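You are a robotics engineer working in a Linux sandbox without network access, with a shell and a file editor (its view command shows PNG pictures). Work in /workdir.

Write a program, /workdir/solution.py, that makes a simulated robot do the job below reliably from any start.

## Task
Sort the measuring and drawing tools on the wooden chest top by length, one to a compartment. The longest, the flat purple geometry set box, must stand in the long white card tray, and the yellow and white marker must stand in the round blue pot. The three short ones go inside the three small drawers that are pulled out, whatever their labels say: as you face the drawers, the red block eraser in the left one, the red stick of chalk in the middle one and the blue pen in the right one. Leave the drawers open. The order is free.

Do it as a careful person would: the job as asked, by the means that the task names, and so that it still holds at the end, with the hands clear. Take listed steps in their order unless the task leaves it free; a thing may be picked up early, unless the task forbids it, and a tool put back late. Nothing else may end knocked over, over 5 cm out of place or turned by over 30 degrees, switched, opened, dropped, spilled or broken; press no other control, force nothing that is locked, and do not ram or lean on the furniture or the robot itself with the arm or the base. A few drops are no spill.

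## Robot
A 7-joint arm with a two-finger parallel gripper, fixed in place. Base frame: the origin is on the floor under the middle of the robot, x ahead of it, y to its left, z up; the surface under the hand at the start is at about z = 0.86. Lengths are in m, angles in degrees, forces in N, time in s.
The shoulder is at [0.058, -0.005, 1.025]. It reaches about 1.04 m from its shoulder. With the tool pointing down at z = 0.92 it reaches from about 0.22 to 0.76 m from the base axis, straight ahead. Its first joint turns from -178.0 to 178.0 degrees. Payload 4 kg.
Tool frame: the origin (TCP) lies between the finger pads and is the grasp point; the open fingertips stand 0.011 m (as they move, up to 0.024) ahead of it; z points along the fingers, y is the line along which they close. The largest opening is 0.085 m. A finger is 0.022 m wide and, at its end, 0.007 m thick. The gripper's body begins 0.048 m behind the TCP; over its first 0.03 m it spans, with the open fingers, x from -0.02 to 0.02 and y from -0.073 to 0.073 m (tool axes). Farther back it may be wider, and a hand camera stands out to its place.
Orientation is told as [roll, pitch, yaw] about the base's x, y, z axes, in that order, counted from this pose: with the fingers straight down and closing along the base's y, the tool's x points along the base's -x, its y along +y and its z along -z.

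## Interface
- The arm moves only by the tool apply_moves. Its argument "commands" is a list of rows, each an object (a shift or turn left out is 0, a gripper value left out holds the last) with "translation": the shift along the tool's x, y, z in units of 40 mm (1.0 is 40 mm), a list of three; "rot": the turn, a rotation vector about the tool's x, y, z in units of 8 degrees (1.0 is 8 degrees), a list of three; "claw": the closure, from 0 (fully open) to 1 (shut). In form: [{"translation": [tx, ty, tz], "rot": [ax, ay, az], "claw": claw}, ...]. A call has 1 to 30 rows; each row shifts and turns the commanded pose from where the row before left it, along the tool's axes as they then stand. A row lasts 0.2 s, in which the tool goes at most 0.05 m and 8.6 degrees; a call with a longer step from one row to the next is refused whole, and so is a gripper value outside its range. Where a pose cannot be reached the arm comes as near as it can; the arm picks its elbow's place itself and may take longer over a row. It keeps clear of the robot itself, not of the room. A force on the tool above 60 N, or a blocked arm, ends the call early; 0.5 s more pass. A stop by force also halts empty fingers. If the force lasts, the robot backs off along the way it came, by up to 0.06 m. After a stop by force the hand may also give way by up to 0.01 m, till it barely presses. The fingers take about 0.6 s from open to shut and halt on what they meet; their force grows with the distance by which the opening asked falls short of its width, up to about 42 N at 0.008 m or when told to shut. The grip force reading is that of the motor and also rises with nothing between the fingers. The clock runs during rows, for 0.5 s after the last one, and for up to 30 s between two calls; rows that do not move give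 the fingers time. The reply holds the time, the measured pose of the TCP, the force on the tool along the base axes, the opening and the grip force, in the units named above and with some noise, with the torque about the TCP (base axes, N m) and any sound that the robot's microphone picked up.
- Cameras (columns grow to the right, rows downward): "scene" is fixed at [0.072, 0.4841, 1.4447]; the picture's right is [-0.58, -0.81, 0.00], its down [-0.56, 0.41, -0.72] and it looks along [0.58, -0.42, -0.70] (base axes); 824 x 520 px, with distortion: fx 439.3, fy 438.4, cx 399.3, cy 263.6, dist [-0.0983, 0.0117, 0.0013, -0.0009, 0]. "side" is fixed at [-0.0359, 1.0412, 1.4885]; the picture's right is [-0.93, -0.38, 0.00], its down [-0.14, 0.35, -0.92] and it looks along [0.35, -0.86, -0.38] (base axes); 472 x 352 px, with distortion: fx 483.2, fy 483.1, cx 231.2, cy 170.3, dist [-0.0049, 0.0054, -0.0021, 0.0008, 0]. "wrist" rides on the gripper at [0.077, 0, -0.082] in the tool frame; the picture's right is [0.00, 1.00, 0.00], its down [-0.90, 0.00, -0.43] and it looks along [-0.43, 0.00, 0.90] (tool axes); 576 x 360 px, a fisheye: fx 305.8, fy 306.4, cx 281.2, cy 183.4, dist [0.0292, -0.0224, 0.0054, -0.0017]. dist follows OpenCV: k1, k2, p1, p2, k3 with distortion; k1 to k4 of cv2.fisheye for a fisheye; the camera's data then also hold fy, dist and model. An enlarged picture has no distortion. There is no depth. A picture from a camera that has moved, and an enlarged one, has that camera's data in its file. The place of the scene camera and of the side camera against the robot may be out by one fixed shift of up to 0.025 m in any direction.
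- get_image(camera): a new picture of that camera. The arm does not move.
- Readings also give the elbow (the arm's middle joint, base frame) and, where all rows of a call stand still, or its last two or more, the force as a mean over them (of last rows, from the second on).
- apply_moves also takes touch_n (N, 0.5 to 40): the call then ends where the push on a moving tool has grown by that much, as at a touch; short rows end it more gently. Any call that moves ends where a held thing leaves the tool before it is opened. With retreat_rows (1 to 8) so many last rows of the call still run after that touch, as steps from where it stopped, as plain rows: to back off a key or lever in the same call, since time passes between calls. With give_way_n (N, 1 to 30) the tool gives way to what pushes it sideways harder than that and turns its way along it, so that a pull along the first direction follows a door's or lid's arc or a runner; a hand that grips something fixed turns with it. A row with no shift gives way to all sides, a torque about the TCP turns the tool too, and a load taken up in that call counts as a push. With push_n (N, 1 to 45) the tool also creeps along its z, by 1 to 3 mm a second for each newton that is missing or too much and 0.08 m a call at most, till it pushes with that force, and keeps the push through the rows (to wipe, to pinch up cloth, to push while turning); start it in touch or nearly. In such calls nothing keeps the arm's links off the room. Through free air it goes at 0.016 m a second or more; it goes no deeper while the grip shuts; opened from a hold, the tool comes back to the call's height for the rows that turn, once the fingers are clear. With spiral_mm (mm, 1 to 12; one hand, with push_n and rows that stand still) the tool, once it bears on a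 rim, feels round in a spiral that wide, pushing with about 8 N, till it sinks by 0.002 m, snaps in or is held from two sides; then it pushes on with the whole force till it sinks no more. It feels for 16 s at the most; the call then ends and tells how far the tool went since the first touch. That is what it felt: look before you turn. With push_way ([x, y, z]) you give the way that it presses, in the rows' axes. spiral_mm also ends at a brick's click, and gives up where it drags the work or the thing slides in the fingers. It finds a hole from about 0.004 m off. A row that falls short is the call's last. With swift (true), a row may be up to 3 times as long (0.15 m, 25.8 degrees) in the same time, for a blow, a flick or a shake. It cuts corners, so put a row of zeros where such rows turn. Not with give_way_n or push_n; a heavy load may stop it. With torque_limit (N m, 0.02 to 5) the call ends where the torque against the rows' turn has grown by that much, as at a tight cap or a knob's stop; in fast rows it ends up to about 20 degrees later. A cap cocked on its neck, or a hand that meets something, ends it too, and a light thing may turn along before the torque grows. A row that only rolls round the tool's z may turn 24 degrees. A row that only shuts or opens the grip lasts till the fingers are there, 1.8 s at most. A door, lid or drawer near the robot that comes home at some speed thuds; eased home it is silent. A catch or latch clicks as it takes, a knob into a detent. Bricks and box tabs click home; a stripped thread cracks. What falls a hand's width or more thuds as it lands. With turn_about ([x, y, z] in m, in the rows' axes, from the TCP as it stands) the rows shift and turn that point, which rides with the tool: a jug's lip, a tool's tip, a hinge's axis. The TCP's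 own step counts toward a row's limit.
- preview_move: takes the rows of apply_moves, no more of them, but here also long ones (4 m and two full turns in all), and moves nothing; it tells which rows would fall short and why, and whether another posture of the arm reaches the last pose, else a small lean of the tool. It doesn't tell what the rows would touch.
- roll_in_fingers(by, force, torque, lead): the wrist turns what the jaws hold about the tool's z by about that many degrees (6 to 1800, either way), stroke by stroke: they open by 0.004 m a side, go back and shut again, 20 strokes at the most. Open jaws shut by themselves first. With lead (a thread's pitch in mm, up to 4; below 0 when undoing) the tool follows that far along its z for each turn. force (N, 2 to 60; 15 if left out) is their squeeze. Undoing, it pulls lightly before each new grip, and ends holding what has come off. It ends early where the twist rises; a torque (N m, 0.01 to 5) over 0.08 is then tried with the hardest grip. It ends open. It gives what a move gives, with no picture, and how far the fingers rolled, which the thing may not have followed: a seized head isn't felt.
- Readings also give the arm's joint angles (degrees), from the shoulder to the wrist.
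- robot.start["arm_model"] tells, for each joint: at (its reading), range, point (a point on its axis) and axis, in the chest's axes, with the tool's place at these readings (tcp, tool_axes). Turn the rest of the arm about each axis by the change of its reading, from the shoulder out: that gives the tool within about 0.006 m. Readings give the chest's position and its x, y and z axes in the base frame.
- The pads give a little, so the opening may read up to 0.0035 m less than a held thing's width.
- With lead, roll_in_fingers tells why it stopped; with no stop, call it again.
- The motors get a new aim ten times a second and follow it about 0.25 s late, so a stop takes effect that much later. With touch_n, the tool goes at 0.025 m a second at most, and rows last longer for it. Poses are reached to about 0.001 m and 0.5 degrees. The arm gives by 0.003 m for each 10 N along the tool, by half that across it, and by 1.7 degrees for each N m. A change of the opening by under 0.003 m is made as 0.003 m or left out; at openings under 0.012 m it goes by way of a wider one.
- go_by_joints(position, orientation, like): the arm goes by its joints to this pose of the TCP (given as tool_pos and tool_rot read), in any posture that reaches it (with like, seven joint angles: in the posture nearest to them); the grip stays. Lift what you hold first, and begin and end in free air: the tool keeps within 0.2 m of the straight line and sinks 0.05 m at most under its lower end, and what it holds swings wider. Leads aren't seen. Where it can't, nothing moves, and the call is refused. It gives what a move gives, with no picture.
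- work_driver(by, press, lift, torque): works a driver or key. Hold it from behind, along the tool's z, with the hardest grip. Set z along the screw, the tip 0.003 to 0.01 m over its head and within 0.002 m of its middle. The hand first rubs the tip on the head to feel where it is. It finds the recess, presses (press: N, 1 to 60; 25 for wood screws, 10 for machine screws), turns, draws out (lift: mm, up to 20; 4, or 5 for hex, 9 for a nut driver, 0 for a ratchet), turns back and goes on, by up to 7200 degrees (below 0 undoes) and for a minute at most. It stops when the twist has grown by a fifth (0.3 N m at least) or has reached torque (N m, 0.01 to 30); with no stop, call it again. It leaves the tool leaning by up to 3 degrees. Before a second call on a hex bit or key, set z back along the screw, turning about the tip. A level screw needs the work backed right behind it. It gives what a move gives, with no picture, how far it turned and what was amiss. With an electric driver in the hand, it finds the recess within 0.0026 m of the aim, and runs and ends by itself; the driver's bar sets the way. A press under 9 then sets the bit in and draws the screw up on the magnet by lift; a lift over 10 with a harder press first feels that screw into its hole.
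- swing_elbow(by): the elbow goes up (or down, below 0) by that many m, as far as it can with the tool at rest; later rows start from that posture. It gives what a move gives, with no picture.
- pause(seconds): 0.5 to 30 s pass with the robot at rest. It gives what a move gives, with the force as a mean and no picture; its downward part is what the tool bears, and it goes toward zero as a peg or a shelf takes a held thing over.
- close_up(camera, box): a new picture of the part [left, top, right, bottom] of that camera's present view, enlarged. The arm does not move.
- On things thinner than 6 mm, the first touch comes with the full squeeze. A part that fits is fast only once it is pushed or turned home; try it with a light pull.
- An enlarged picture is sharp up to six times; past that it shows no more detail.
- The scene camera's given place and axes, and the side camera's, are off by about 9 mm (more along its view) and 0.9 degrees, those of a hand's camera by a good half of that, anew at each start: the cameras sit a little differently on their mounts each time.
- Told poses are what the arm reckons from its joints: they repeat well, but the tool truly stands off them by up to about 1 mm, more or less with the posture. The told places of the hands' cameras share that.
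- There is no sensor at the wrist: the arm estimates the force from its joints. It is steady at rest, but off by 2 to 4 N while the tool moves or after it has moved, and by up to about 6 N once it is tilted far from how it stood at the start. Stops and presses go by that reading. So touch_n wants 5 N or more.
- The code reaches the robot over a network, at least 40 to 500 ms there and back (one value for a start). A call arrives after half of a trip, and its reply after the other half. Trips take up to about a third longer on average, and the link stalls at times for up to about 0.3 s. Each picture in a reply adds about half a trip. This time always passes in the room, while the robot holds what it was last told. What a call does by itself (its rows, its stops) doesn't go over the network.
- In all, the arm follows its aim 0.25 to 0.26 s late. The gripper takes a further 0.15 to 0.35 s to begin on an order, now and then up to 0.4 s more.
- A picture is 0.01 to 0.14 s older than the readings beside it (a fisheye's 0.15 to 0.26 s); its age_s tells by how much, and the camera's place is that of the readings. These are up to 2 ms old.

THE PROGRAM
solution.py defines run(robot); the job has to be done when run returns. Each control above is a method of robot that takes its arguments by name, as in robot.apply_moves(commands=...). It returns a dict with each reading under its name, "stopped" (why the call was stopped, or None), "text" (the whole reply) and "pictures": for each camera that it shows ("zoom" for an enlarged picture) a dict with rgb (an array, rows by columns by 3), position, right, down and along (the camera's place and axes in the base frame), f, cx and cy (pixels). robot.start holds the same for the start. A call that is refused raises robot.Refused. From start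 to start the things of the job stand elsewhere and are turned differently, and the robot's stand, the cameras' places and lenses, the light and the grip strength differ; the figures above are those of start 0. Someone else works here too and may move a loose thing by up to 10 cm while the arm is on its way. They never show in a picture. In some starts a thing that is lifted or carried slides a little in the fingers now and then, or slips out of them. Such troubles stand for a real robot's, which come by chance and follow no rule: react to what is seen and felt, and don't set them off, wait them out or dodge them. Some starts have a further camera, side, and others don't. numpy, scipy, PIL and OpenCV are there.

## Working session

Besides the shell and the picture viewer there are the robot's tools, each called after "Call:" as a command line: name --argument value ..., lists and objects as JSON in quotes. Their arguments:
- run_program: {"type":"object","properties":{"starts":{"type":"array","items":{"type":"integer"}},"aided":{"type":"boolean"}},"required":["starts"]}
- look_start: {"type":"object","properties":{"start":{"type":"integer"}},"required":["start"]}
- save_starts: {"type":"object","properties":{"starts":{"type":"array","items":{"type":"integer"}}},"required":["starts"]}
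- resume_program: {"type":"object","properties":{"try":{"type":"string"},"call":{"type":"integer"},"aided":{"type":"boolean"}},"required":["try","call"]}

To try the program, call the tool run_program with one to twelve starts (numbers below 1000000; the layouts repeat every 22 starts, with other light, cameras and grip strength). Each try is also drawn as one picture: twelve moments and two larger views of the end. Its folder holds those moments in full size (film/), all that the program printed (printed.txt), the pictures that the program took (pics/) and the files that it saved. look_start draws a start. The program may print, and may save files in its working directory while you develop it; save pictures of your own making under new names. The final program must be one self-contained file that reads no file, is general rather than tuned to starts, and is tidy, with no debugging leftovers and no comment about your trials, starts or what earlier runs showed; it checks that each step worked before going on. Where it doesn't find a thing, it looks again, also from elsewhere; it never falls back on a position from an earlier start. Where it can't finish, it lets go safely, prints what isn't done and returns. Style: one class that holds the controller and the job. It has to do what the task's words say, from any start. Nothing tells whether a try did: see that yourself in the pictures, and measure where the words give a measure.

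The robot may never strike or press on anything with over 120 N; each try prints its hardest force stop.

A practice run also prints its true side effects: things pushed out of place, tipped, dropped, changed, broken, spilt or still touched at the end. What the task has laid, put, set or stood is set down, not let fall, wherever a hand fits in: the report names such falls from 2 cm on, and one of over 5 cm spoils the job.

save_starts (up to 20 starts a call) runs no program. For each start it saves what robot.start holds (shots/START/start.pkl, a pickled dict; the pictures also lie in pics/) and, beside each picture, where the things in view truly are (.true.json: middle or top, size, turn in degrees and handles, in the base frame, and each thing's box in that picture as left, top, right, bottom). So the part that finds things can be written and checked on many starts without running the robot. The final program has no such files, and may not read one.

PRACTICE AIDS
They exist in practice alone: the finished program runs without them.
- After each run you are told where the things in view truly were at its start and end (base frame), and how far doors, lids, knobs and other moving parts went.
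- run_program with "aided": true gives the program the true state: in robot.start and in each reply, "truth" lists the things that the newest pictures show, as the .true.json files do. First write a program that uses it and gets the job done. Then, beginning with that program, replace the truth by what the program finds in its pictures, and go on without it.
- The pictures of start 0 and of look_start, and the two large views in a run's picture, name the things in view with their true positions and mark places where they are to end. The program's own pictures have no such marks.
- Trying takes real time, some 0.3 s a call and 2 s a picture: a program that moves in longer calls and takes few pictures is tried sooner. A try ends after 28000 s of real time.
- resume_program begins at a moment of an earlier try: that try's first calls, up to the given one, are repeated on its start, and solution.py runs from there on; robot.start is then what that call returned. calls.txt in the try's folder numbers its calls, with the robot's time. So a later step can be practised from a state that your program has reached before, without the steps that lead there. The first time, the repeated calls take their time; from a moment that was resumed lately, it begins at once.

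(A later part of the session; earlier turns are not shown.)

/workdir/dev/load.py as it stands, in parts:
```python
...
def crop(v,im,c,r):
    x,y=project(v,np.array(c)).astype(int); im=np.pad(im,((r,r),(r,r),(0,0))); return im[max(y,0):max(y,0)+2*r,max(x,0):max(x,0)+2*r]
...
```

```bash
cd /workdir && sed -n 900,1250p solution.py
```

```text
        for count in range(len(self.came_by)):
            yield [self.joints, *self.came_by[:count + 1], goal]

    def route_to(self, goal):
        """Postures that lead clear of everything to the goal; they lie close together where room is short."""
        balls = self.load()
        margin = min(0.018, self.arm_room(np.array([self.joints, goal]), balls).min() - 0.004)
        for route in self.routes(goal, balls):
            legs = [np.linspace(a, b, int(np.abs(b - a).max() / 1.5) + 2) for a, b in zip(route, route[1:])]
            rooms = [self.arm_room(leg, balls).min() for leg in legs]
            if min(rooms) > margin and dip(self.forward(np.vstack(legs))[0][:, 2, 3]) < 0.04:
                return np.vstack([np.linspace(leg[0], leg[-1], 2 + len(leg) // (40 if room < 0.04 else 100))[1:]
                                  for leg, room in zip(legs, rooms)])
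        raise RuntimeError("there is no clear route for the arm")

    def swing(self, goal, pose=None):
        """Goes straight to the joint angles; a leg that is refused is taken in two halves."""
        self.aim = self.forward(goal[None])[0][0] if pose is None else pose
        self.came_by = [self.joints, *self.came_by[:15]]
        try:
            stopped = self.read(self.robot.go_by_joints(
                position=self.aim[:3, 3].tolist(), orientation=roll_pitch_yaw(self.aim @ DOWN), like=goal.tolist()))
        except self.robot.Refused as refusal:
            stopped = str(refusal)
            if np.abs(goal - self.joints).max() > 20:
                self.swing((self.joints + goal) / 2)
                self.swing(goal, pose)
                return
        self.check_grip()
        if stopped or pose is None and np.abs(goal - self.joints).max() > 25:
            raise RuntimeError(f"the arm left its route ({stopped or 'it took another posture'})")

    def travel(self, plan, purpose):
        """Brings the tool to the first pose of the plan."""
        if plan is None:
            raise RuntimeError(f"there is no clear way to {purpose}")
        self.trail = []
        for via in self.route_to(plan.joints)[:-1]:
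            self.swing(via)
        self.swing(plan.joints, plan.poses[0])

    # ------------------------------------------------------------ looking

    def look(self):
        """A view from the hand camera, less the fingers. Things that it misses become unsure."""
        self.read(self.robot.pause(seconds=0.5))
        self.check_grip()
        view = make_view(self.robot.get_image(camera="wrist")["pictures"]["wrist"], self.gains)
        view.pose = view.told @ self.mounting
        for *centre, radius in hand_balls(self.opening):
            if centre[2] > -0.08:
                view.valid &= ~stencil(view, transform(self.tool, centre + CORNERS * (2 * radius + 0.008)))
        if not self.unknown:
            x, y, _ = on_plane(view, pixels_of(view.valid), self.chest, 2, 0.006).T
            view.drawers[view.valid] = (x > DRAWER_FRONT) & (np.abs(y) < 1.5 * COLUMN)
        if self.held:
            view.masks["wood"] &= ~stencil(view, transform(self.tool @ self.in_hand, hull_points(self.held)), 3)
        for name, pose in self.things.items():
            if name != self.held and is_absent(name, view, pose):
                self.doubt(name)
        return view

    def doubt(self, name):
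        """Notes that the thing has to be looked for, unless that has proved needless twice."""
        if self.stayed[name] < 2:
            self.unsure.add(name)

    def check_scene(self):
        if self.unsure:
            raise RuntimeError(f"the {min(self.unsure)} is not where it was")

    def look_plans(self, point, distance=0.36, yaws=(0, -40, 40, -80, 80, 140, -140), tilts=(0, 15, 30)):
        """Ways to look at a point of the chest's frame from these sides; the earlier ones are preferred."""
        for (rank, yaw), tilt, farther, aside in itertools.product(
                enumerate(yaws), tilts, (0, 0.06, 0.12), (-30, 30) if self.held else (0,)):
            camera = shift(*CAMERA_PLACE) @ turn("YX", (CAMERA_PITCH, aside))
            pose = (self.chest @ shift(*point) @ turn("ZY", (yaw, -tilt)) @ shift(z=distance + farther)
                    @ turn("z", 180) @ DOWN @ inverse(camera))
            if self.hand_room([pose], self.load()) > 0.025:
                yield SimpleNamespace(poses=[pose], cost=0.3 * rank + abs(tilt - tilts[0]) / 30 + 10 * farther)

    def views_of(self, *targets):
        """A view for each set of look_plans' arguments, as far as the arm can take them."""
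        views = []
        for target in targets:
            plan = self.choose(self.look_plans(*target), tries=6, limit=5.5)
            if plan:
                try:
                    self.travel(plan, "look")
                    views.append(self.look())
                except RuntimeError as trouble:
                    print(f"Skipping a look: {trouble}.")
        return views

    def survey(self, stagger=0.0):
        """Views of the whole top, from left to right."""
        ahead = inverse(self.chest)[1, 3] + stagger
        return self.views_of(*[((-0.2, ahead + y, 0), 0.38) for y in (0.32, 0.11, -0.1, -0.31, -0.52)])

    # ------------------------------------------------------------ finding things

    def find_chest(self):
        """Measures the drawer wall and the open drawers, and returns views of the top."""
        pictures = [self.robot.start["pictures"][camera] for camera in ("scene", "wrist")]
        seen = [make_view(picture, white_balance(picture["rgb"])) for picture in pictures]
        for stagger in (0.0, 0.06, -0.06):
            self.chest = rough_wall(seen)
            self.unknown = [slab(self.chest, (-0.4, 0.3), (-1, 1), (0, 0.13)),
                            slab(self.chest, (-0.06, 0.3), (-1, 1), (0, 0.8))]
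            walls = self.views_of(((0, stagger - 0.35, 0.1), 0.36, (-35,), (55, 40)),
                                  ((0, stagger, 0.15), 0.3, (0,), (55, 40)),
                                  ((0, stagger + 0.3, 0.1), 0.36, (35,), (55, 40)))
            tops = self.survey(stagger)
            seen = walls + tops or seen
            fit = fit_wall(seen, rough_wall(seen)) if walls else None
            chest = open_drawers(seen, fit[0]) if fit else None
            if chest is not None:
                self.chest, self.mounting, self.unknown = chest, fit[1], []
                return tops
        raise RuntimeError("the open drawers were not found")

    def on_top(self, points):
        """Whether points in the chest's frame lie over its free top or an open drawer."""
        x, y = points[..., 0], np.abs(points[..., 1])
        back = np.where((y < 1.5 * COLUMN) & (points[..., 2] < DRAWER_RIM - 0.02), DRAWER_BACK, -0.008)
        return (x > FRONT_EDGE - 0.01) & (x < back) & (y < TOP_HALF_LENGTH)

    def mark_tray(self, view):
        """The tray is the grey that stands over the chest's top and is no drawer."""
        grey = view.masks["grey"] & view.valid
        x, y, _ = on_plane(view, pixels_of(grey), self.chest, 2, 0).T
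        grey[grey] = (x > FRONT_EDGE + 0.005) & (x < -0.012) & (np.abs(y) < TOP_HALF_LENGTH - 0.01)
        drawers = CORNERS * (-DRAWER_FRONT + 0.01, 3 * COLUMN, DRAWER_RIM) + (DRAWER_FRONT / 2, 0, DRAWER_RIM / 2)
        grey &= ~stencil(view, transform(self.chest, drawers), 2)
        view.masks[TRAY] = ndimage.binary_opening(ndimage.binary_closing(grey, iterations=3), iterations=4)

    def resting_guesses(self, name, view):
        """Poses in which the thing could rest where the view shows its colour."""
        size = SIZE[name]
        for pixels in blobs(own_mask(name, view), 1500 if name in (BOX, TRAY, POT) else 80):
            for stance in (np.eye(4), turn("y", -90), turn("x", 90))[:3 if name in (BOX, ERASER) else 1]:
                height = -lowest(name, stance)
                points = on_plane(view, pixels, self.chest, 2, height)
                x, y, _ = points.mean(0)
                if name in THIN and x > DRAWER_FRONT and abs(y) < 1.5 * COLUMN:
                    points = on_plane(view, pixels, self.chest, 2, height + DRAWER_FLOOR)
                middle = self.chest @ shift(*points.mean(0))
                if not self.on_top(points.mean(0)):
                    continue
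                if name in THIN:
                    yaw = heading(np.linalg.eigh(np.cov(points[:, :2].T))[1][:, 1])
                    poses = [middle @ turn("z", yaw) @ shift(x) @ stance for x in np.linspace(-0.4, 0.4, 9) * size[0]]
                elif name in (BOX, TRAY):
                    offsets = np.linspace(-0.05, 0.05, 5 if name == TRAY else 3)
                    poses = [middle @ shift(x, y) @ turn("z", yaw) @ stance
                             for x in offsets for y in offsets for yaw in range(0, 180, 15)]
                else:
                    poses = [middle]
                shape = hull_points(name)
                yield max(poses, key=lambda pose: support(name, view, transform(pose, shape)))

    def agreement(self, name, view, pose):
        """The share of the thing's colour where it should show in the view; None if it is hidden."""
        spots = itertools.product(np.linspace(-0.36, 0.36, 11), (-0.25, 0, 0.25), (0,))
        points = transform(pose, np.array(list(spots)) * SIZE[name])
        rays = view.pose[:3, 3] - points
        rays = (rays / norm(rays, axis=1, keepdims=True))[:, None] * np.arange(0.008, 0.2, 0.004)[:, None]
        shown = sample(view, view.valid, points) & (clearance(points[:, None] + rays, 0.002, self.walls((name,))) > 0)
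        if shown.sum() < 6:
            return None
        return sample(view, share(own_mask(name, view), 3), points[shown]).astype(bool).mean()

    def borne_out(self, name, views, pose):
        """Whether the views show the thing in that pose (a tool: two of them) and none speaks against it."""
        near = [view for view in views if norm(view.pose[:3, 3] - pose[:3, 3]) < 0.56]
        shares = [part for part in (self.agreement(name, view, pose) for view in near) if part is not None]
        return (sum(part > 0.6 for part in shares) >= (2 if name in TOOLS else 1) and np.mean(shares) > 0.7
                and not any(is_absent(name, view, pose) or name == BOX and spills(name, view, pose) for view in near))

    def resting_poses(self, name, views):
        """Poses in which the thing seems to lie or stand level, the likeliest first."""
        shape, least, fits = hull_points(name), 0.35 if name == TRAY else 0.55, []
        for view in views:
            for pose in self.resting_guesses(name, view):
                if likeness(name, view, transform(pose, shape)) > 0.15:
                    pose = fit_level(name, [view], pose)
                    good = [other for other in views if likeness(name, other, transform(pose, shape)) > least]
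                    fits += [fit_level(name, good, pose)] if good else []
        return by_support(name, views, fits)

    def leaning_poses(self, name, views):
        """Poses of any slant that fit the views, the likeliest first."""
        shape = hull_points(name)

        def possible(pose):
            middle = transform(inverse(self.chest), pose[:3, 3])
            return (self.on_top(middle) and 0.3 * (pose[2, 3] - lowest(name, pose)) < middle[2] < 0.16
                    and max(likeness(name, view, transform(pose, shape)) for view in views) > 0.2)

        guesses = list(triangulate(name, views))
        if name == BOX:
            turns = Rotation.random(150, self.random).as_rotvec(degrees=True)
            guesses = [nudged(pose, np.r_[0, 0, 0, rotation]) for pose in guesses[:4] for rotation in turns]
        guesses = list(itertools.islice(filter(possible, by_support(name, views, guesses)), 6))
        if name in self.things and views:
            guesses.append(self.things[name])
        return by_support(name, views, filter(possible, (fit_freely(name, views, pose) for pose in guesses)))

    def locate(self, name, views):
        """Notes the thing's likeliest pose in the views, and tells whether they bear it out."""
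        if name == TRAY:
            for view in views:
                self.mark_tray(view)
        self.unsure.add(name)
        before = self.things.get(name, np.eye(4))
        taken = [solid(pose, SIZE[other]) for other, pose in self.things.items()
                 if other in THIN and COLOUR[other] == COLOUR[name] and other not in (*self.unsure, self.held)]
        for search in (self.resting_poses, self.leaning_poses)[:2 if name in TOOLS else 1]:
            for pose in search(name, views):
                if clearance(pose[None, :3, 3], 0.003, taken) < 0:
                    continue
                self.things.setdefault(name, pose)
                if self.borne_out(name, views, pose):
                    self.stayed[name] = self.stayed[name] + 1 if norm(pose[:3, 3] - before[:3, 3]) < 0.006 else 0
                    self.things[name] = barcode_down(views, pose) if name == BOX else pose
                    self.unsure.discard(name)
                    return True
        return False

    def look_round(self, name):
        """Looks from several sides where the thing should be; if it is not there, that place is forgotten."""
        if name in self.things:
            x, y, z = transform(inverse(self.chest), self.things[name][:3, 3])
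            point = (np.clip(x, FRONT_EDGE + 0.05, -0.06), y, min(z, 0.06))
            tilts = (12, 20, 28) if name in DRAWER_OF and x > DRAWER_FRONT else (28, 18, 38)
            views = self.views_of((point, 0.32, (60, 40, 80), tilts))
            for yaws in ((-60, -40, -80), (0, 20, -20), (150, -150, 110, -110)):
                views += self.views_of((point, 0.32, yaws, tilts))
                if self.locate(name, views):
                    return True
            if len(views) > 1:
                del self.things[name]
        return False

    def find(self, name):
        """Looks for the thing where it was last seen, and then all over the top."""
        if self.look_round(name):
            return
        for stagger in (0.0, 0.1):
            if self.locate(name, self.survey(stagger)) or self.look_round(name):
                return
        self.unsure.discard(name)
        raise RuntimeError(f"the {name} was not found")

    def clear_doubts(self, *needed):
        """Finds all things that are unsure, and those that are needed and were not seen yet."""
        for _ in SIZE:
            for name in SIZE:
                if name in self.unsure or name in needed and name not in self.things:
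                    self.find(name)
                    break

    def confirm(self, name):
        """Looks once more before the hand goes on, and returns the thing's pose as it shows from here."""
        view = self.look()
        pose = fit_level(name, [view], self.things[name], 40 if name == BOX else 2)
        offset, rotation = difference(self.things[name], pose)
        agreement = self.agreement(name, view, pose)
        fits = (agreement or 0) > 0.5 and norm(offset) < (0.02 if name == BOX else 0.012) and norm(rotation) < 10
        if not fits and agreement is not None:
            self.doubt(name)
        self.check_scene()
        return pose if fits else self.things[name]

    def box_slide(self, view):
        """Notes how the box now sits between the pads, and tells how far it has slid there."""
        pads, shape, before = shift(z=0.018), hull_points(BOX), self.in_hand

        def posed(values):
            slid = shift(*values[:3]) @ pads @ turn("y", values[3]) @ inverse(pads)
            return self.tool @ slid @ before

        view.masks[BOX] = view.masks[COLOUR[BOX]]
        self.in_hand = inverse(self.tool) @ fit_pose(BOX, [view], posed, np.array([0.005, 0.001, 0.005, 5]), 10)
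        return norm(transform(self.in_hand, shape) - transform(before, shape), axis=1).max()

    # ------------------------------------------------------------ picking up

    def lies_flat(self, name):
        pose = self.things[name]
        return pose[2, 3] < TOP_HEIGHT + 0.032 and np.abs(pose[2, :3]).max() > 0.999

    def sides_of(self, name):
        """The frames in which a grip on the thing can be placed, and their costs."""
        pose = self.things[name]
        if name == BOX:
            return [(pose @ turn("xz", (x, z)), z / 60) for x in (0, 180) for z in (0, 180)]
        level = along(pose[:3, 3], pose[:3, 1 if name == ERASER and abs(pose[2, 0]) > 0.9 else 0])
        level[2, 3] += lowest(name, pose) - lowest(name, level)
        rolls = (0, -90, 90, 180) if name != ERASER and abs(level[2, 0]) > 0.4 else (0,)
        return [(level @ turn("zx", (z, roll)), abs(roll) / 180) for z in (0, 180) for roll in rolls]

    def can_move(self, name, moves):
        """Whether the thing runs into nothing in these moves; it may slide along what it touches now."""
        pose, body = self.things[name], thing_balls(name, np.eye(4))
        centres = carry_balls(subdivide([pose, *moves @ pose], 0.006, 4), body)
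        for solids in (self.floors(), self.walls((name,))):
            room = clearance(centres[:, :, None], body[:, 3:], solids)
            if (room < np.minimum(room[0] - 0.002, np.clip(room[0].min() - 0.003, -0.003, 0.003))).any():
                return False
        return True

    def lifts(self, name):
        """Shifts that take the thing up; best toward the middle of the top, and out from under a handle."""
        inward = np.clip(-0.24 - (inverse(self.chest) @ self.things[name])[0, 3], -0.04, 0.06) * self.chest[:3, 0]
        for first, rise, last in ((0, 0.02, 1), (0, 0.02, 0.5), (0, 0.02, 0), (0.7, 0.004, 1)):
            lift = np.array([np.eye(4), shift(*inward[:2] * first, rise), shift(*inward[:2] * last, 0.09)])
            if self.can_move(name, lift):
                yield lift

    def grasp_plans(self, name, grips):
        """Ways to take the thing with one of these grips: each has a hover pose, a grasp and a lift."""
        lifts = np.reshape(list(self.lifts(name)), (-1, 3, 4, 4))
        for (side, side_cost), grip in itertools.product(self.sides_of(name), grips):
            grasp, in_hand = side @ grip.pose, grip.in_hand
            if name != BOX and not self.lies_flat(name):
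                deeper = shift(z=np.clip(transform(grasp, (0, 0, 0.035))[2] - TOP_HEIGHT, 0, 0.007))
                grasp, in_hand = grasp @ deeper, inverse(deeper) @ in_hand
            hover, deepest = grasp @ shift(z=-0.08), grasp @ shift(z=0.005 if name == BOX else 0)
            hand = hand_balls(grip_width(name, in_hand))
            room = min(self.hand_room([grasp], hand, (name,)), self.hand_room([hover], hand_balls(MAX_OPENING)))
            if room < 0.001:
                continue
            for lift in lifts @ grasp:
                if (self.hand_room(lift, hand, (name,)) > min(0.008, room - 0.001)
                        and self.can_move(name, lift @ in_hand @ inverse(side))):
                    break
            else:
                continue
            for opening in np.unique(np.minimum(grip.gap + np.array([0.012, 0.022, 0.034]), MAX_OPENING))[::-1]:
                least = min(room, self.hand_room([hover, deepest], hand_balls(opening), (name,)))
                if least > 0.001:
                    cost = side_cost + grip.cost + tightness(least) + tightness((opening - grip.gap) / 2)
                    yield SimpleNamespace(poses=[hover, *lift], in_hand=in_hand, opening=opening, cost=cost)
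                if least >= min(room, 0.015):
                    break

    def best_grasp(self, name, grips):
        """The best way to take the thing, with an eye on the way to its compartment."""
        plans = list(self.grasp_plans(name, grips))
        if not plans:
```

```bash
cd /workdir && sed -n 1250,1572p solution.py
```

```text
        if not plans:
            return None
        puts = sorted(self.put_plans(name, good_grips(name)[0].in_hand, self.home_paths(name)),
                      key=lambda plan: plan.cost + self.random.random())[:16]
        onward = [(track[0], plan.cost + cost) for plan in puts
                  for track, cost in zip(*self.postures_for(plan.poses)) if cost < np.inf]
        return self.choose(plans, 24, [np.array(column) for column in zip(*onward)])

    def touch_down(self, pose, leeway):
        """Goes down to a surface that is expected at the pose, and stops on it. A held thing may give way."""
        self.glide(shift(z=leeway) @ pose, step=0.005, touch_n=9)
        if not self.feel(shift(z=-0.014) @ pose) and not self.held:
            raise RuntimeError("no surface was felt")

    def pick(self, name):
        """Takes the thing; if the fingers cannot get round it well, it is shifted instead."""
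        plan = self.best_grasp(name, good_grips(name))
        pull = self.choose(self.pull_plans()) if plan is None and name == BOX and self.lies_flat(BOX) else None
        if pull:
            self.pull_to_edge(pull)
            return
        if plan is None or name in THIN and plan.cost > 2:
            plan = self.best_grasp(name, good_grips(name) + other_grips(name))
        if plan is None or name in THIN and plan.cost > 4 and self.lies_flat(name):
            push = self.choose(self.shift_plans(name, 0.004))
            if push or plan is None:
                self.shift_clear(name, push or self.choose(self.shift_plans(name, -np.inf)))
                return
        self.grasp(name, plan)

    def grasp(self, name, plan):
        self.travel(plan, f"take the {name}")
        self.set_opening(plan.opening)
        seen, (_, grasp, *lift), width = self.confirm(name), plan.poses, grip_width(name, plan.in_hand)
        if name in THIN and self.lies_flat(name):
            growth = tip_reach(width) - tip_reach(plan.opening) + 0.001
            self.touch_down(shift(z=-growth) @ seen @ inverse(self.things[name]) @ grasp, 0.005)
            self.glide(shift(z=growth) @ self.aim)
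            self.things[name] = seen
        else:
            self.glide(grasp, step=0.005, touch_n=9)
        self.confirm(name)
        self.set_opening(width - SQUEEZE[name])
        self.in_hand, self.bumped = plan.in_hand, False
        if not self.grips(name):
            self.set_opening(plan.opening)
            raise RuntimeError(f"the fingers missed the {name}")
        self.held = name
        self.leave(*[pose @ inverse(grasp) @ self.aim for pose in lift])

    def pull_plans(self):
        """Ways to slide the flat box with two fingertips until a long side stands out over the edge."""
        box = inverse(self.chest) @ self.things[BOX]
        start = self.chest @ shift(*box[:3, 3]) @ turn("z", heading(box[:3, 0]) % 180 - 90)
        for aside in np.arange(-0.36, 0.37, 0.03):
            goal = self.chest @ shift(FRONT_EDGE + SIZE[BOX][1] / 2 - OVERHANG, box[1, 3] + aside, box[2, 3])
            if not self.can_move(BOX, [goal @ inverse(start)]):
                continue
            end = goal @ inverse(start) @ self.things[BOX]
            grasp = max((end @ turn("x", x) @ good_grips(BOX)[0].pose for x in (0, 180)),
                        key=lambda pose: pose[:3, 2] @ self.chest[:3, 0])
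            cost = 15 * abs(aside) + self.postures_for([grasp @ shift(z=-0.08), grasp])[1].min()
            for yaw, tilt in itertools.product(range(0, 360, 45), (0, 25, 45)):
                press = shift(0.03, 0, SIZE[BOX][2] / 2) @ fingertips(yaw, tilt, PULL_OPENING)
                poses = [shift(z=0.07) @ start @ press, start @ press, goal @ press, shift(z=0.07) @ goal @ press]
                room = self.hand_room(poses, hand_balls(PULL_OPENING), (BOX,)) if cost < np.inf else 0
                if room > 0.002:
                    yield SimpleNamespace(poses=poses, end=end,
                                          cost=cost + tightness(room) + tilt / 25 + (yaw % 180 > 0))

    def pull_to_edge(self, plan):
        self.travel(plan, f"slide the {BOX} to the edge")
        _, start, goal, _ = plan.poses
        self.set_opening(PULL_OPENING)
        self.confirm(BOX)
        self.touch_down(start, 0.006)
        self.confirm(BOX)
        self.send(self.rows_through([goal @ inverse(start) @ self.aim], 0.003),
                  push_n=12, push_way=(-self.aim[2, :3]).tolist())
        self.trail = [shift(z=0.08) @ self.tool]
        self.back_out()
        self.set_opening(MAX_OPENING)
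        self.has_moved(BOX, plan.end)

    def pushes(self, name, frame):
        """Where shut fingers can begin to push the thing along the frame's x, and how far."""
        corners = transform(inverse(frame) @ self.things[name], CORNERS * SIZE[name])
        x, _, z = corners[corners[:, 0].argmin()]
        behind = frame @ shift(x - PAD_HALF_WIDTH - RUN_UP, 0, max(z - 0.012, corners[:, 2].min() + 0.003))
        starts = [(behind @ shift(y=aside) @ fingertips(yaw, tilt, 0), abs(tilt) / 50 + 100 * abs(aside))
                  for yaw in range(0, 360, 90) for tilt in (0, -25, 25, 45) for aside in (0, -0.007, 0.007)]
        for length in (0.04, 0.068):
            yield SimpleNamespace(starts=starts, length=length, stroke=length + RUN_UP, rolls=False)

    def rolls(self, name, frame):
        """The same for a thin thing with no room behind it: the fingertips lap over its top and roll it."""
        pose = self.things[name]
        if name not in THIN or not self.lies_flat(name) or abs(frame[:3, 0] @ pose[:3, 0]) > 0.5:
            return
        crest, span = pose[2, 3] - lowest(name, pose), SIZE[name][0] / 3 + 0.01
        for lap in (0.004, 0.006, 0.008, 0.011, 0.016):
            top = frame @ shift(PAD_HALF_WIDTH - lap, 0, crest - (2 * PAD_HALF_WIDTH - lap) * ROLL_SLOPE)
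            starts = [(top @ shift(y=part * span) @ fingertips(yaw, tilt, 0), 3.6 - 200 * lap + abs(part) / 2)
                      for part in np.linspace(-1, 1, 9) for yaw, tilt in ((0, -ROLL_TILT), (180, ROLL_TILT))]
            yield SimpleNamespace(starts=starts, length=2 * lap, stroke=1.8 * lap, rolls=True)

    def shift_plans(self, name, gain):
        """Ways to push or roll the thing to where it has at least that much more room."""
        pose, body, hand = self.things[name], thing_balls(name, np.eye(4)), hand_balls(0)
        wanted = max(0, self.hand_room([pose], body, (name,))) + gain
        for way in heading(pose[:3, np.abs(pose[2, :2]).argmin()]) + np.arange(0, 360, 90):
            frame = shift(*pose[:3, 3]) @ turn("z", way)
            for push in (*self.pushes(name, frame), *self.rolls(name, frame)):
                move, stroke = shift(*frame[:3, 0] * push.length), shift(*frame[:3, 0] * push.stroke)
                end = move @ pose
                free = max(0, self.hand_room([end], body, (name,)))
                if (free < wanted or (inverse(self.chest) @ end)[0, 3] < FRONT_EDGE + 0.05
                        or not self.can_move(name, [move])):
                    continue
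                for start, cost in push.starts:
                    hover = start @ shift(z=-0.1) if push.rolls else shift(z=0.1) @ start
                    poses = [hover, start, stroke @ start, move @ hover]
                    room = min(self.hand_room(poses[:2], hand, (name,) if push.rolls else ()),
                               self.hand_room(poses[1:], hand, (name,)))
                    if (room > (-0.0005 if push.length < 0.015 else 0.001)
                            and self.hand_room(poses[::3], hand_balls(MAX_OPENING)) > 0.003):
                        cost += 5 * norm(end[:2, 3]) + tightness(free / 5) + tightness(room) / 2
                        yield SimpleNamespace(poses=poses, end=end, rolls=push.rolls, cost=cost)

    def shift_clear(self, name, plan):
        self.travel(plan, f"take or shift the {name}")
        self.look()
        self.check_scene()
        self.set_opening(0)
        _, start, end, away = plan.poses
        if plan.rolls:
            stroke = end[:2, 3] - start[:2, 3]
            for _ in range(3):
                self.touch_down(shift(z=-0.006) @ start, 0.014)
                pressed = shift(z=-0.002) @ self.aim
                rolled = shift(*stroke, -ROLL_SLOPE * norm(stroke) / 2) @ pressed
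                self.glide(pressed, rolled, shift(z=0.012) @ rolled, step=0.002)
        else:
            self.glide(start, end, step=0.005, touch_n=9)
        self.leave(away)
        self.set_opening(MAX_OPENING)
        self.has_moved(name, plan.end)

    # ------------------------------------------------------------ putting down

    def drawer_paths(self, name):
        drawer = self.chest @ shift(y=DRAWER_OF[name] * COLUMN)
        over = DRAWER_RIM + 0.016
        if name == PEN:  # longer than the drawer's mouth, it goes in slantwise with its far end low
            stages = ((-0.21, over, 8), (-0.106, over, 14), (-0.068, 0.057, 14), (-0.038, 0.049, 2),
                      (-0.036, DRAWER_FLOOR, 0))
            for side, pitch in itertools.product((-1, 1), range(-7, 16)):
                yield [poised(name, drawer @ shift(x, side * 0.0115, z), side * 24, pitch + slant)
                       for x, z, slant in stages], abs(pitch) / 15
        else:
            for x, pitch in itertools.product((-0.07, -0.062, -0.054), range(-20, 26, 5)):
                stages = ((-0.19, over), (x - 0.012, over), (x, 0.05), (x, DRAWER_FLOOR))
                yield [poised(name, drawer @ shift(x, 0, z), 0, pitch) for x, z in stages], abs(pitch) / 15

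    def holder_paths(self, name):
        holder = HOLDER_OF[name]
        depth = SIZE[holder][2]
        floor = self.things[holder] @ shift(z=HOLDER_FLOOR - depth / 2)
        if name == MARKER:
            ends = [(floor @ shift(z=0.001) @ turn("ZY", (yaw, 80)) @ shift(-SIZE[name][0] / 2), 0)
                    for yaw in range(0, 360, 15)]
        else:
            ends = [(poised(name, floor @ shift(x), side + yaw, pitch), abs(yaw) / 50 + 10 * abs(x) + 3 * (pitch > 0))
                    for x in (0, -0.02, 0.02) for side in (0, 180) for yaw in range(-36, 37, 12) for pitch in (-90, 90)]
        return [([shift(z=depth + 0.025) @ end, end], cost) for end, cost in ends]

    def home_paths(self, name):
        """Paths of the thing that end with it on the floor of its compartment, and their costs."""
        return self.drawer_paths(name) if name in DRAWER_OF else self.holder_paths(name)

    def spare_paths(self, name):
        """Paths that end with the thing on the free top, where it is easy to take again."""
        here = transform(inverse(self.chest), self.tool[:3, 3])[1]
        pitches = (0, 90, 180, 270) if name == BOX else (0, -10, 10, 20)
        for y, yaw, pitch in itertools.product(np.arange(-0.5, 0.51, 0.06), (-90, -45, 45, 90), pitches):
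            end = poised(name, self.chest @ shift(-0.255, y), yaw, pitch)
            room = self.hand_room([end], thing_balls(name, np.eye(4)))
            if room > 0.01:
                yield [shift(z=0.08) @ end, end], 2 * abs(y - here) + tightness(room / 4) + abs(pitch) % 90 / 5

    def put_plans(self, name, in_hand, paths):
        """Ways to bring the thing down one of the paths, let go of it and get out again."""
        width = grip_width(name, in_hand)
        release = width + (0.025 if name == BOX else 0.011)
        loaded, empty = np.vstack([hand_balls(width), thing_balls(name, in_hand)]), hand_balls(release)
        for path, cost in paths:
            poses = [pose @ inverse(in_hand) for pose in path]
            away = poses[-1] @ shift(z=-0.08)
            if name in DRAWER_OF:
                away = shift(z=0.09) @ poses[-1] @ shift(z=-0.03)
            room = self.hand_room([poses[-1], away], empty, (name,))
            if room > -0.001:
                room = min(room, self.hand_room(poses, loaded, (name,)))
            if room > (-0.001 if name in DRAWER_OF else 0.003):
                yield SimpleNamespace(poses=[*poses, away], release=release, cost=cost + tightness(room))

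    def put(self, paths, leeway):
        """Sets the held thing down at the end of one of the paths, unless none of them can be taken."""
        name, paths = self.held, list(paths)
        for _ in range(3):
            plan = self.choose(self.put_plans(name, self.in_hand, paths), 20)
            if plan is None:
                return False
            self.travel(plan, f"put the {name} down")
            view = self.look()
            if name != BOX or self.box_slide(view) < 0.007:
                break
        self.check_scene()
        *way, end, away = plan.poses[1:]
        if way:
            self.glide(way[0], step=0.015)
            self.glide(*way[1:], step=0.005, touch_n=9)
        self.touch_down(end, leeway)
        if name == BOX and (self.box_slide(self.look()) > 0.03 or TRAY in self.unsure):
            raise RuntimeError(f"the {name} did not come down as it should")
        self.let_go()
        self.set_opening(plan.release)
        self.leave(away)
        self.set_opening(MAX_OPENING)
        return True

    def put_home(self):
        """A thin thing that was bumped may have turned between the pads, and has to be taken anew."""
        return not (self.bumped and self.held in THIN) and self.put(self.home_paths(self.held), 0.016)

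    def lay_aside(self):
        return self.put(self.spare_paths(self.held), 0.05)

    # ------------------------------------------------------------ the job

    def is_sorted(self, name):
        """Whether the thing was last seen lying in its drawer or standing in its holder."""
        if name == self.held or name in self.unsure or not {name, HOLDER_OF.get(name, name)} <= set(self.things):
            return False
        if name in DRAWER_OF:
            pose = inverse(self.chest @ shift(y=DRAWER_OF[name] * COLUMN)) @ self.things[name]
            top = transform(pose, CORNERS * SIZE[name])[:, 2].max()
            return pose[0, 3] > DRAWER_FRONT and abs(pose[1, 3]) < DRAWER_WIDTH / 2 and top < DRAWER_RIM - 0.01
        holder = HOLDER_OF[name]
        pose = inverse(self.things[holder]) @ self.things[name]
        if abs(pose[2, 0]) < (0.97 if name == BOX else 0.7) or pose[2, 3] > 0.08:
            return False
        at_rim = pose[:3, 3] + pose[:3, 0] * (SIZE[holder][2] / 2 - pose[2, 3]) / pose[2, 0]
        return norm(at_rim[:2] / SIZE[holder][:2]) < 0.5

    def recover(self, name):
        """Gets the hand back into free air after a step that went wrong."""
        doubtful = HOLDER_OF.get(name) if self.held else name
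        if doubtful in self.things:
            self.unsure.add(doubtful)
        self.back_out()
        if self.held and not self.grips(self.held):
            self.let_go()
        if not self.held:
            self.set_opening(MAX_OPENING)

    def sort(self, name):
        """Works on the thing until it is seen in its compartment, or the attempts are used up."""
        for _ in range(ATTEMPTS):
            try:
                self.clear_doubts(name, HOLDER_OF.get(name))
                if self.is_sorted(name):
                    return
                if not self.held:
                    self.pick(name)
                if self.held and not (self.put_home() or self.lay_aside()):
                    raise RuntimeError(f"there is no clear way to put the {name} down")
            except RuntimeError as trouble:
                print(f"Trying again: {trouble}.")
                self.recover(name)
                if name not in self.things:
                    return
        self.free_hand()

    def free_hand(self):
        """Sets down what is still held: on a free spot, or else on whatever lies below."""
        try:
            if self.held:
                self.unsure.clear()
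                self.lay_aside()
        except RuntimeError:
            self.recover(self.held)
        if self.held:
            self.send(self.rows_through([shift(z=-0.3) @ self.aim], 0.004), touch_n=7)
            self.let_go()
            self.set_opening(self.opening + 0.012)
            self.back_out()
            self.set_opening(MAX_OPENING)

    def do_job(self):
        try:
            views = self.find_chest()
        except RuntimeError as trouble:
            print(f"Nothing is sorted: {trouble}.")
            return
        for name in SIZE:
            if self.locate(name, views) and name in TOOLS and not self.lies_flat(name):
                self.doubt(name)
        for _ in range(ROUNDS):
            left = [name for name in TOOLS if not self.is_sorted(name)]
            if not left:
                break
            for name in left:
                self.sort(name)
            self.survey()
        self.views_of(((-0.25, inverse(self.chest)[1, 3], 0), 0.45))
        for name in TOOLS:
            if not self.is_sorted(name):
                print(f"Not done: the {name} was not seen in its compartment.")


def run(robot):
    Sorter(robot).do_job()
```

```bash
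cd /workdir && cmp solution.py final_v3.py && echo "solution.py == tested v3" && python3 -m py_compile solution.py && echo compiles
grep -nE "open\(|truth|pickle|imread|imwrite|np\.load|np\.save|TODO|DEBUG" solution.py
echo "--- per try"
for d in runs/039_start3* runs/040_start3*; do printf "%s slips=%s moved=%s skipped=%s notdone=%s\n" $(basename $d) $(grep -c slipped $d/printed.txt) $(grep -c "not where" $d/printed.txt) $(grep -c Skipping $d/printed.txt) $(grep -cE "Not done|Nothing is" $d/printed.txt); done
echo "--- totals"
cat runs/039_start3*/printed.txt runs/040_start3*/printed.txt | sort | uniq -c
echo "tries with slips: $(grep -l slipped runs/039_start3*/printed.txt runs/040_start3*/printed.txt | wc -l)"
ls runs/040_start326/film
python3 - <<'E'
import glob
from PIL import Image, ImageDraw
ds=sorted(glob.glob('runs/039_start3*')+glob.glob('runs/040_start3*'))
W,H=480,300
m=Image.new('RGB',(4*W,6*H))
for i,d in enumerate(ds):
    im=Image.open(d+'/film.png').convert('RGB').crop((960,400,1280,600)).resize((W,H),Image.LANCZOS)
    ImageDraw.Draw(im).text((W-40,H-14),d[-3:],fill=(255,255,0))
    m.paste(im,((i%4)*W,(i//4)*H))
m.save('viz/ends_v3.png')
E
```

```text
solution.py == tested v3
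compiles
--- per try
039_start311 slips=2 moved=0 skipped=0 notdone=0
039_start312 slips=0 moved=0 skipped=0 notdone=0
039_start313 slips=1 moved=0 skipped=0 notdone=0
039_start314 slips=1 moved=1 skipped=1 notdone=0
039_start315 slips=0 moved=0 skipped=0 notdone=0
039_start316 slips=1 moved=0 skipped=0 notdone=0
039_start317 slips=1 moved=0 skipped=0 notdone=0
039_start318 slips=0 moved=0 skipped=0 notdone=0
039_start319 slips=0 moved=0 skipped=1 notdone=0
039_start320 slips=0 moved=1 skipped=0 notdone=0
039_start321 slips=0 moved=0 skipped=0 notdone=0
040_start322 slips=0 moved=1 skipped=0 notdone=0
040_start323 slips=2 moved=0 skipped=1 notdone=0
040_start324 slips=0 moved=0 skipped=1 notdone=0
040_start325 slips=1 moved=0 skipped=0 notdone=0
040_start326 slips=4 moved=0 skipped=1 notdone=0
040_start327 slips=1 moved=0 skipped=0 notdone=0
040_start328 slips=1 moved=1 skipped=1 notdone=0
040_start329 slips=0 moved=0 skipped=1 notdone=0
040_start330 slips=0 moved=0 skipped=0 notdone=0
040_start331 slips=0 moved=0 skipped=0 notdone=0
040_start332 slips=1 moved=0 skipped=0 notdone=0
--- totals
      1 Skipping a look: the arm left its route (it found no way there; nothing moved).
      6 Skipping a look: there is no clear route for the arm.
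      1 Trying again: the chalk is not where it was.
      3 Trying again: the eraser is not where it was.
      2 Trying again: the eraser slipped out of the fingers.
      9 Trying again: the marker slipped out of the fingers.
      5 Trying again: the pen slipped out of the fingers.
tries with slips: 11
00_0s.png
01_37s.png
02_70s.png
03_111s.png
04_167s.png
05_209s.png
06_295s.png
07_370s.png
08_523s.png
09_727s.png
10_810s.png
11_918s.png
```

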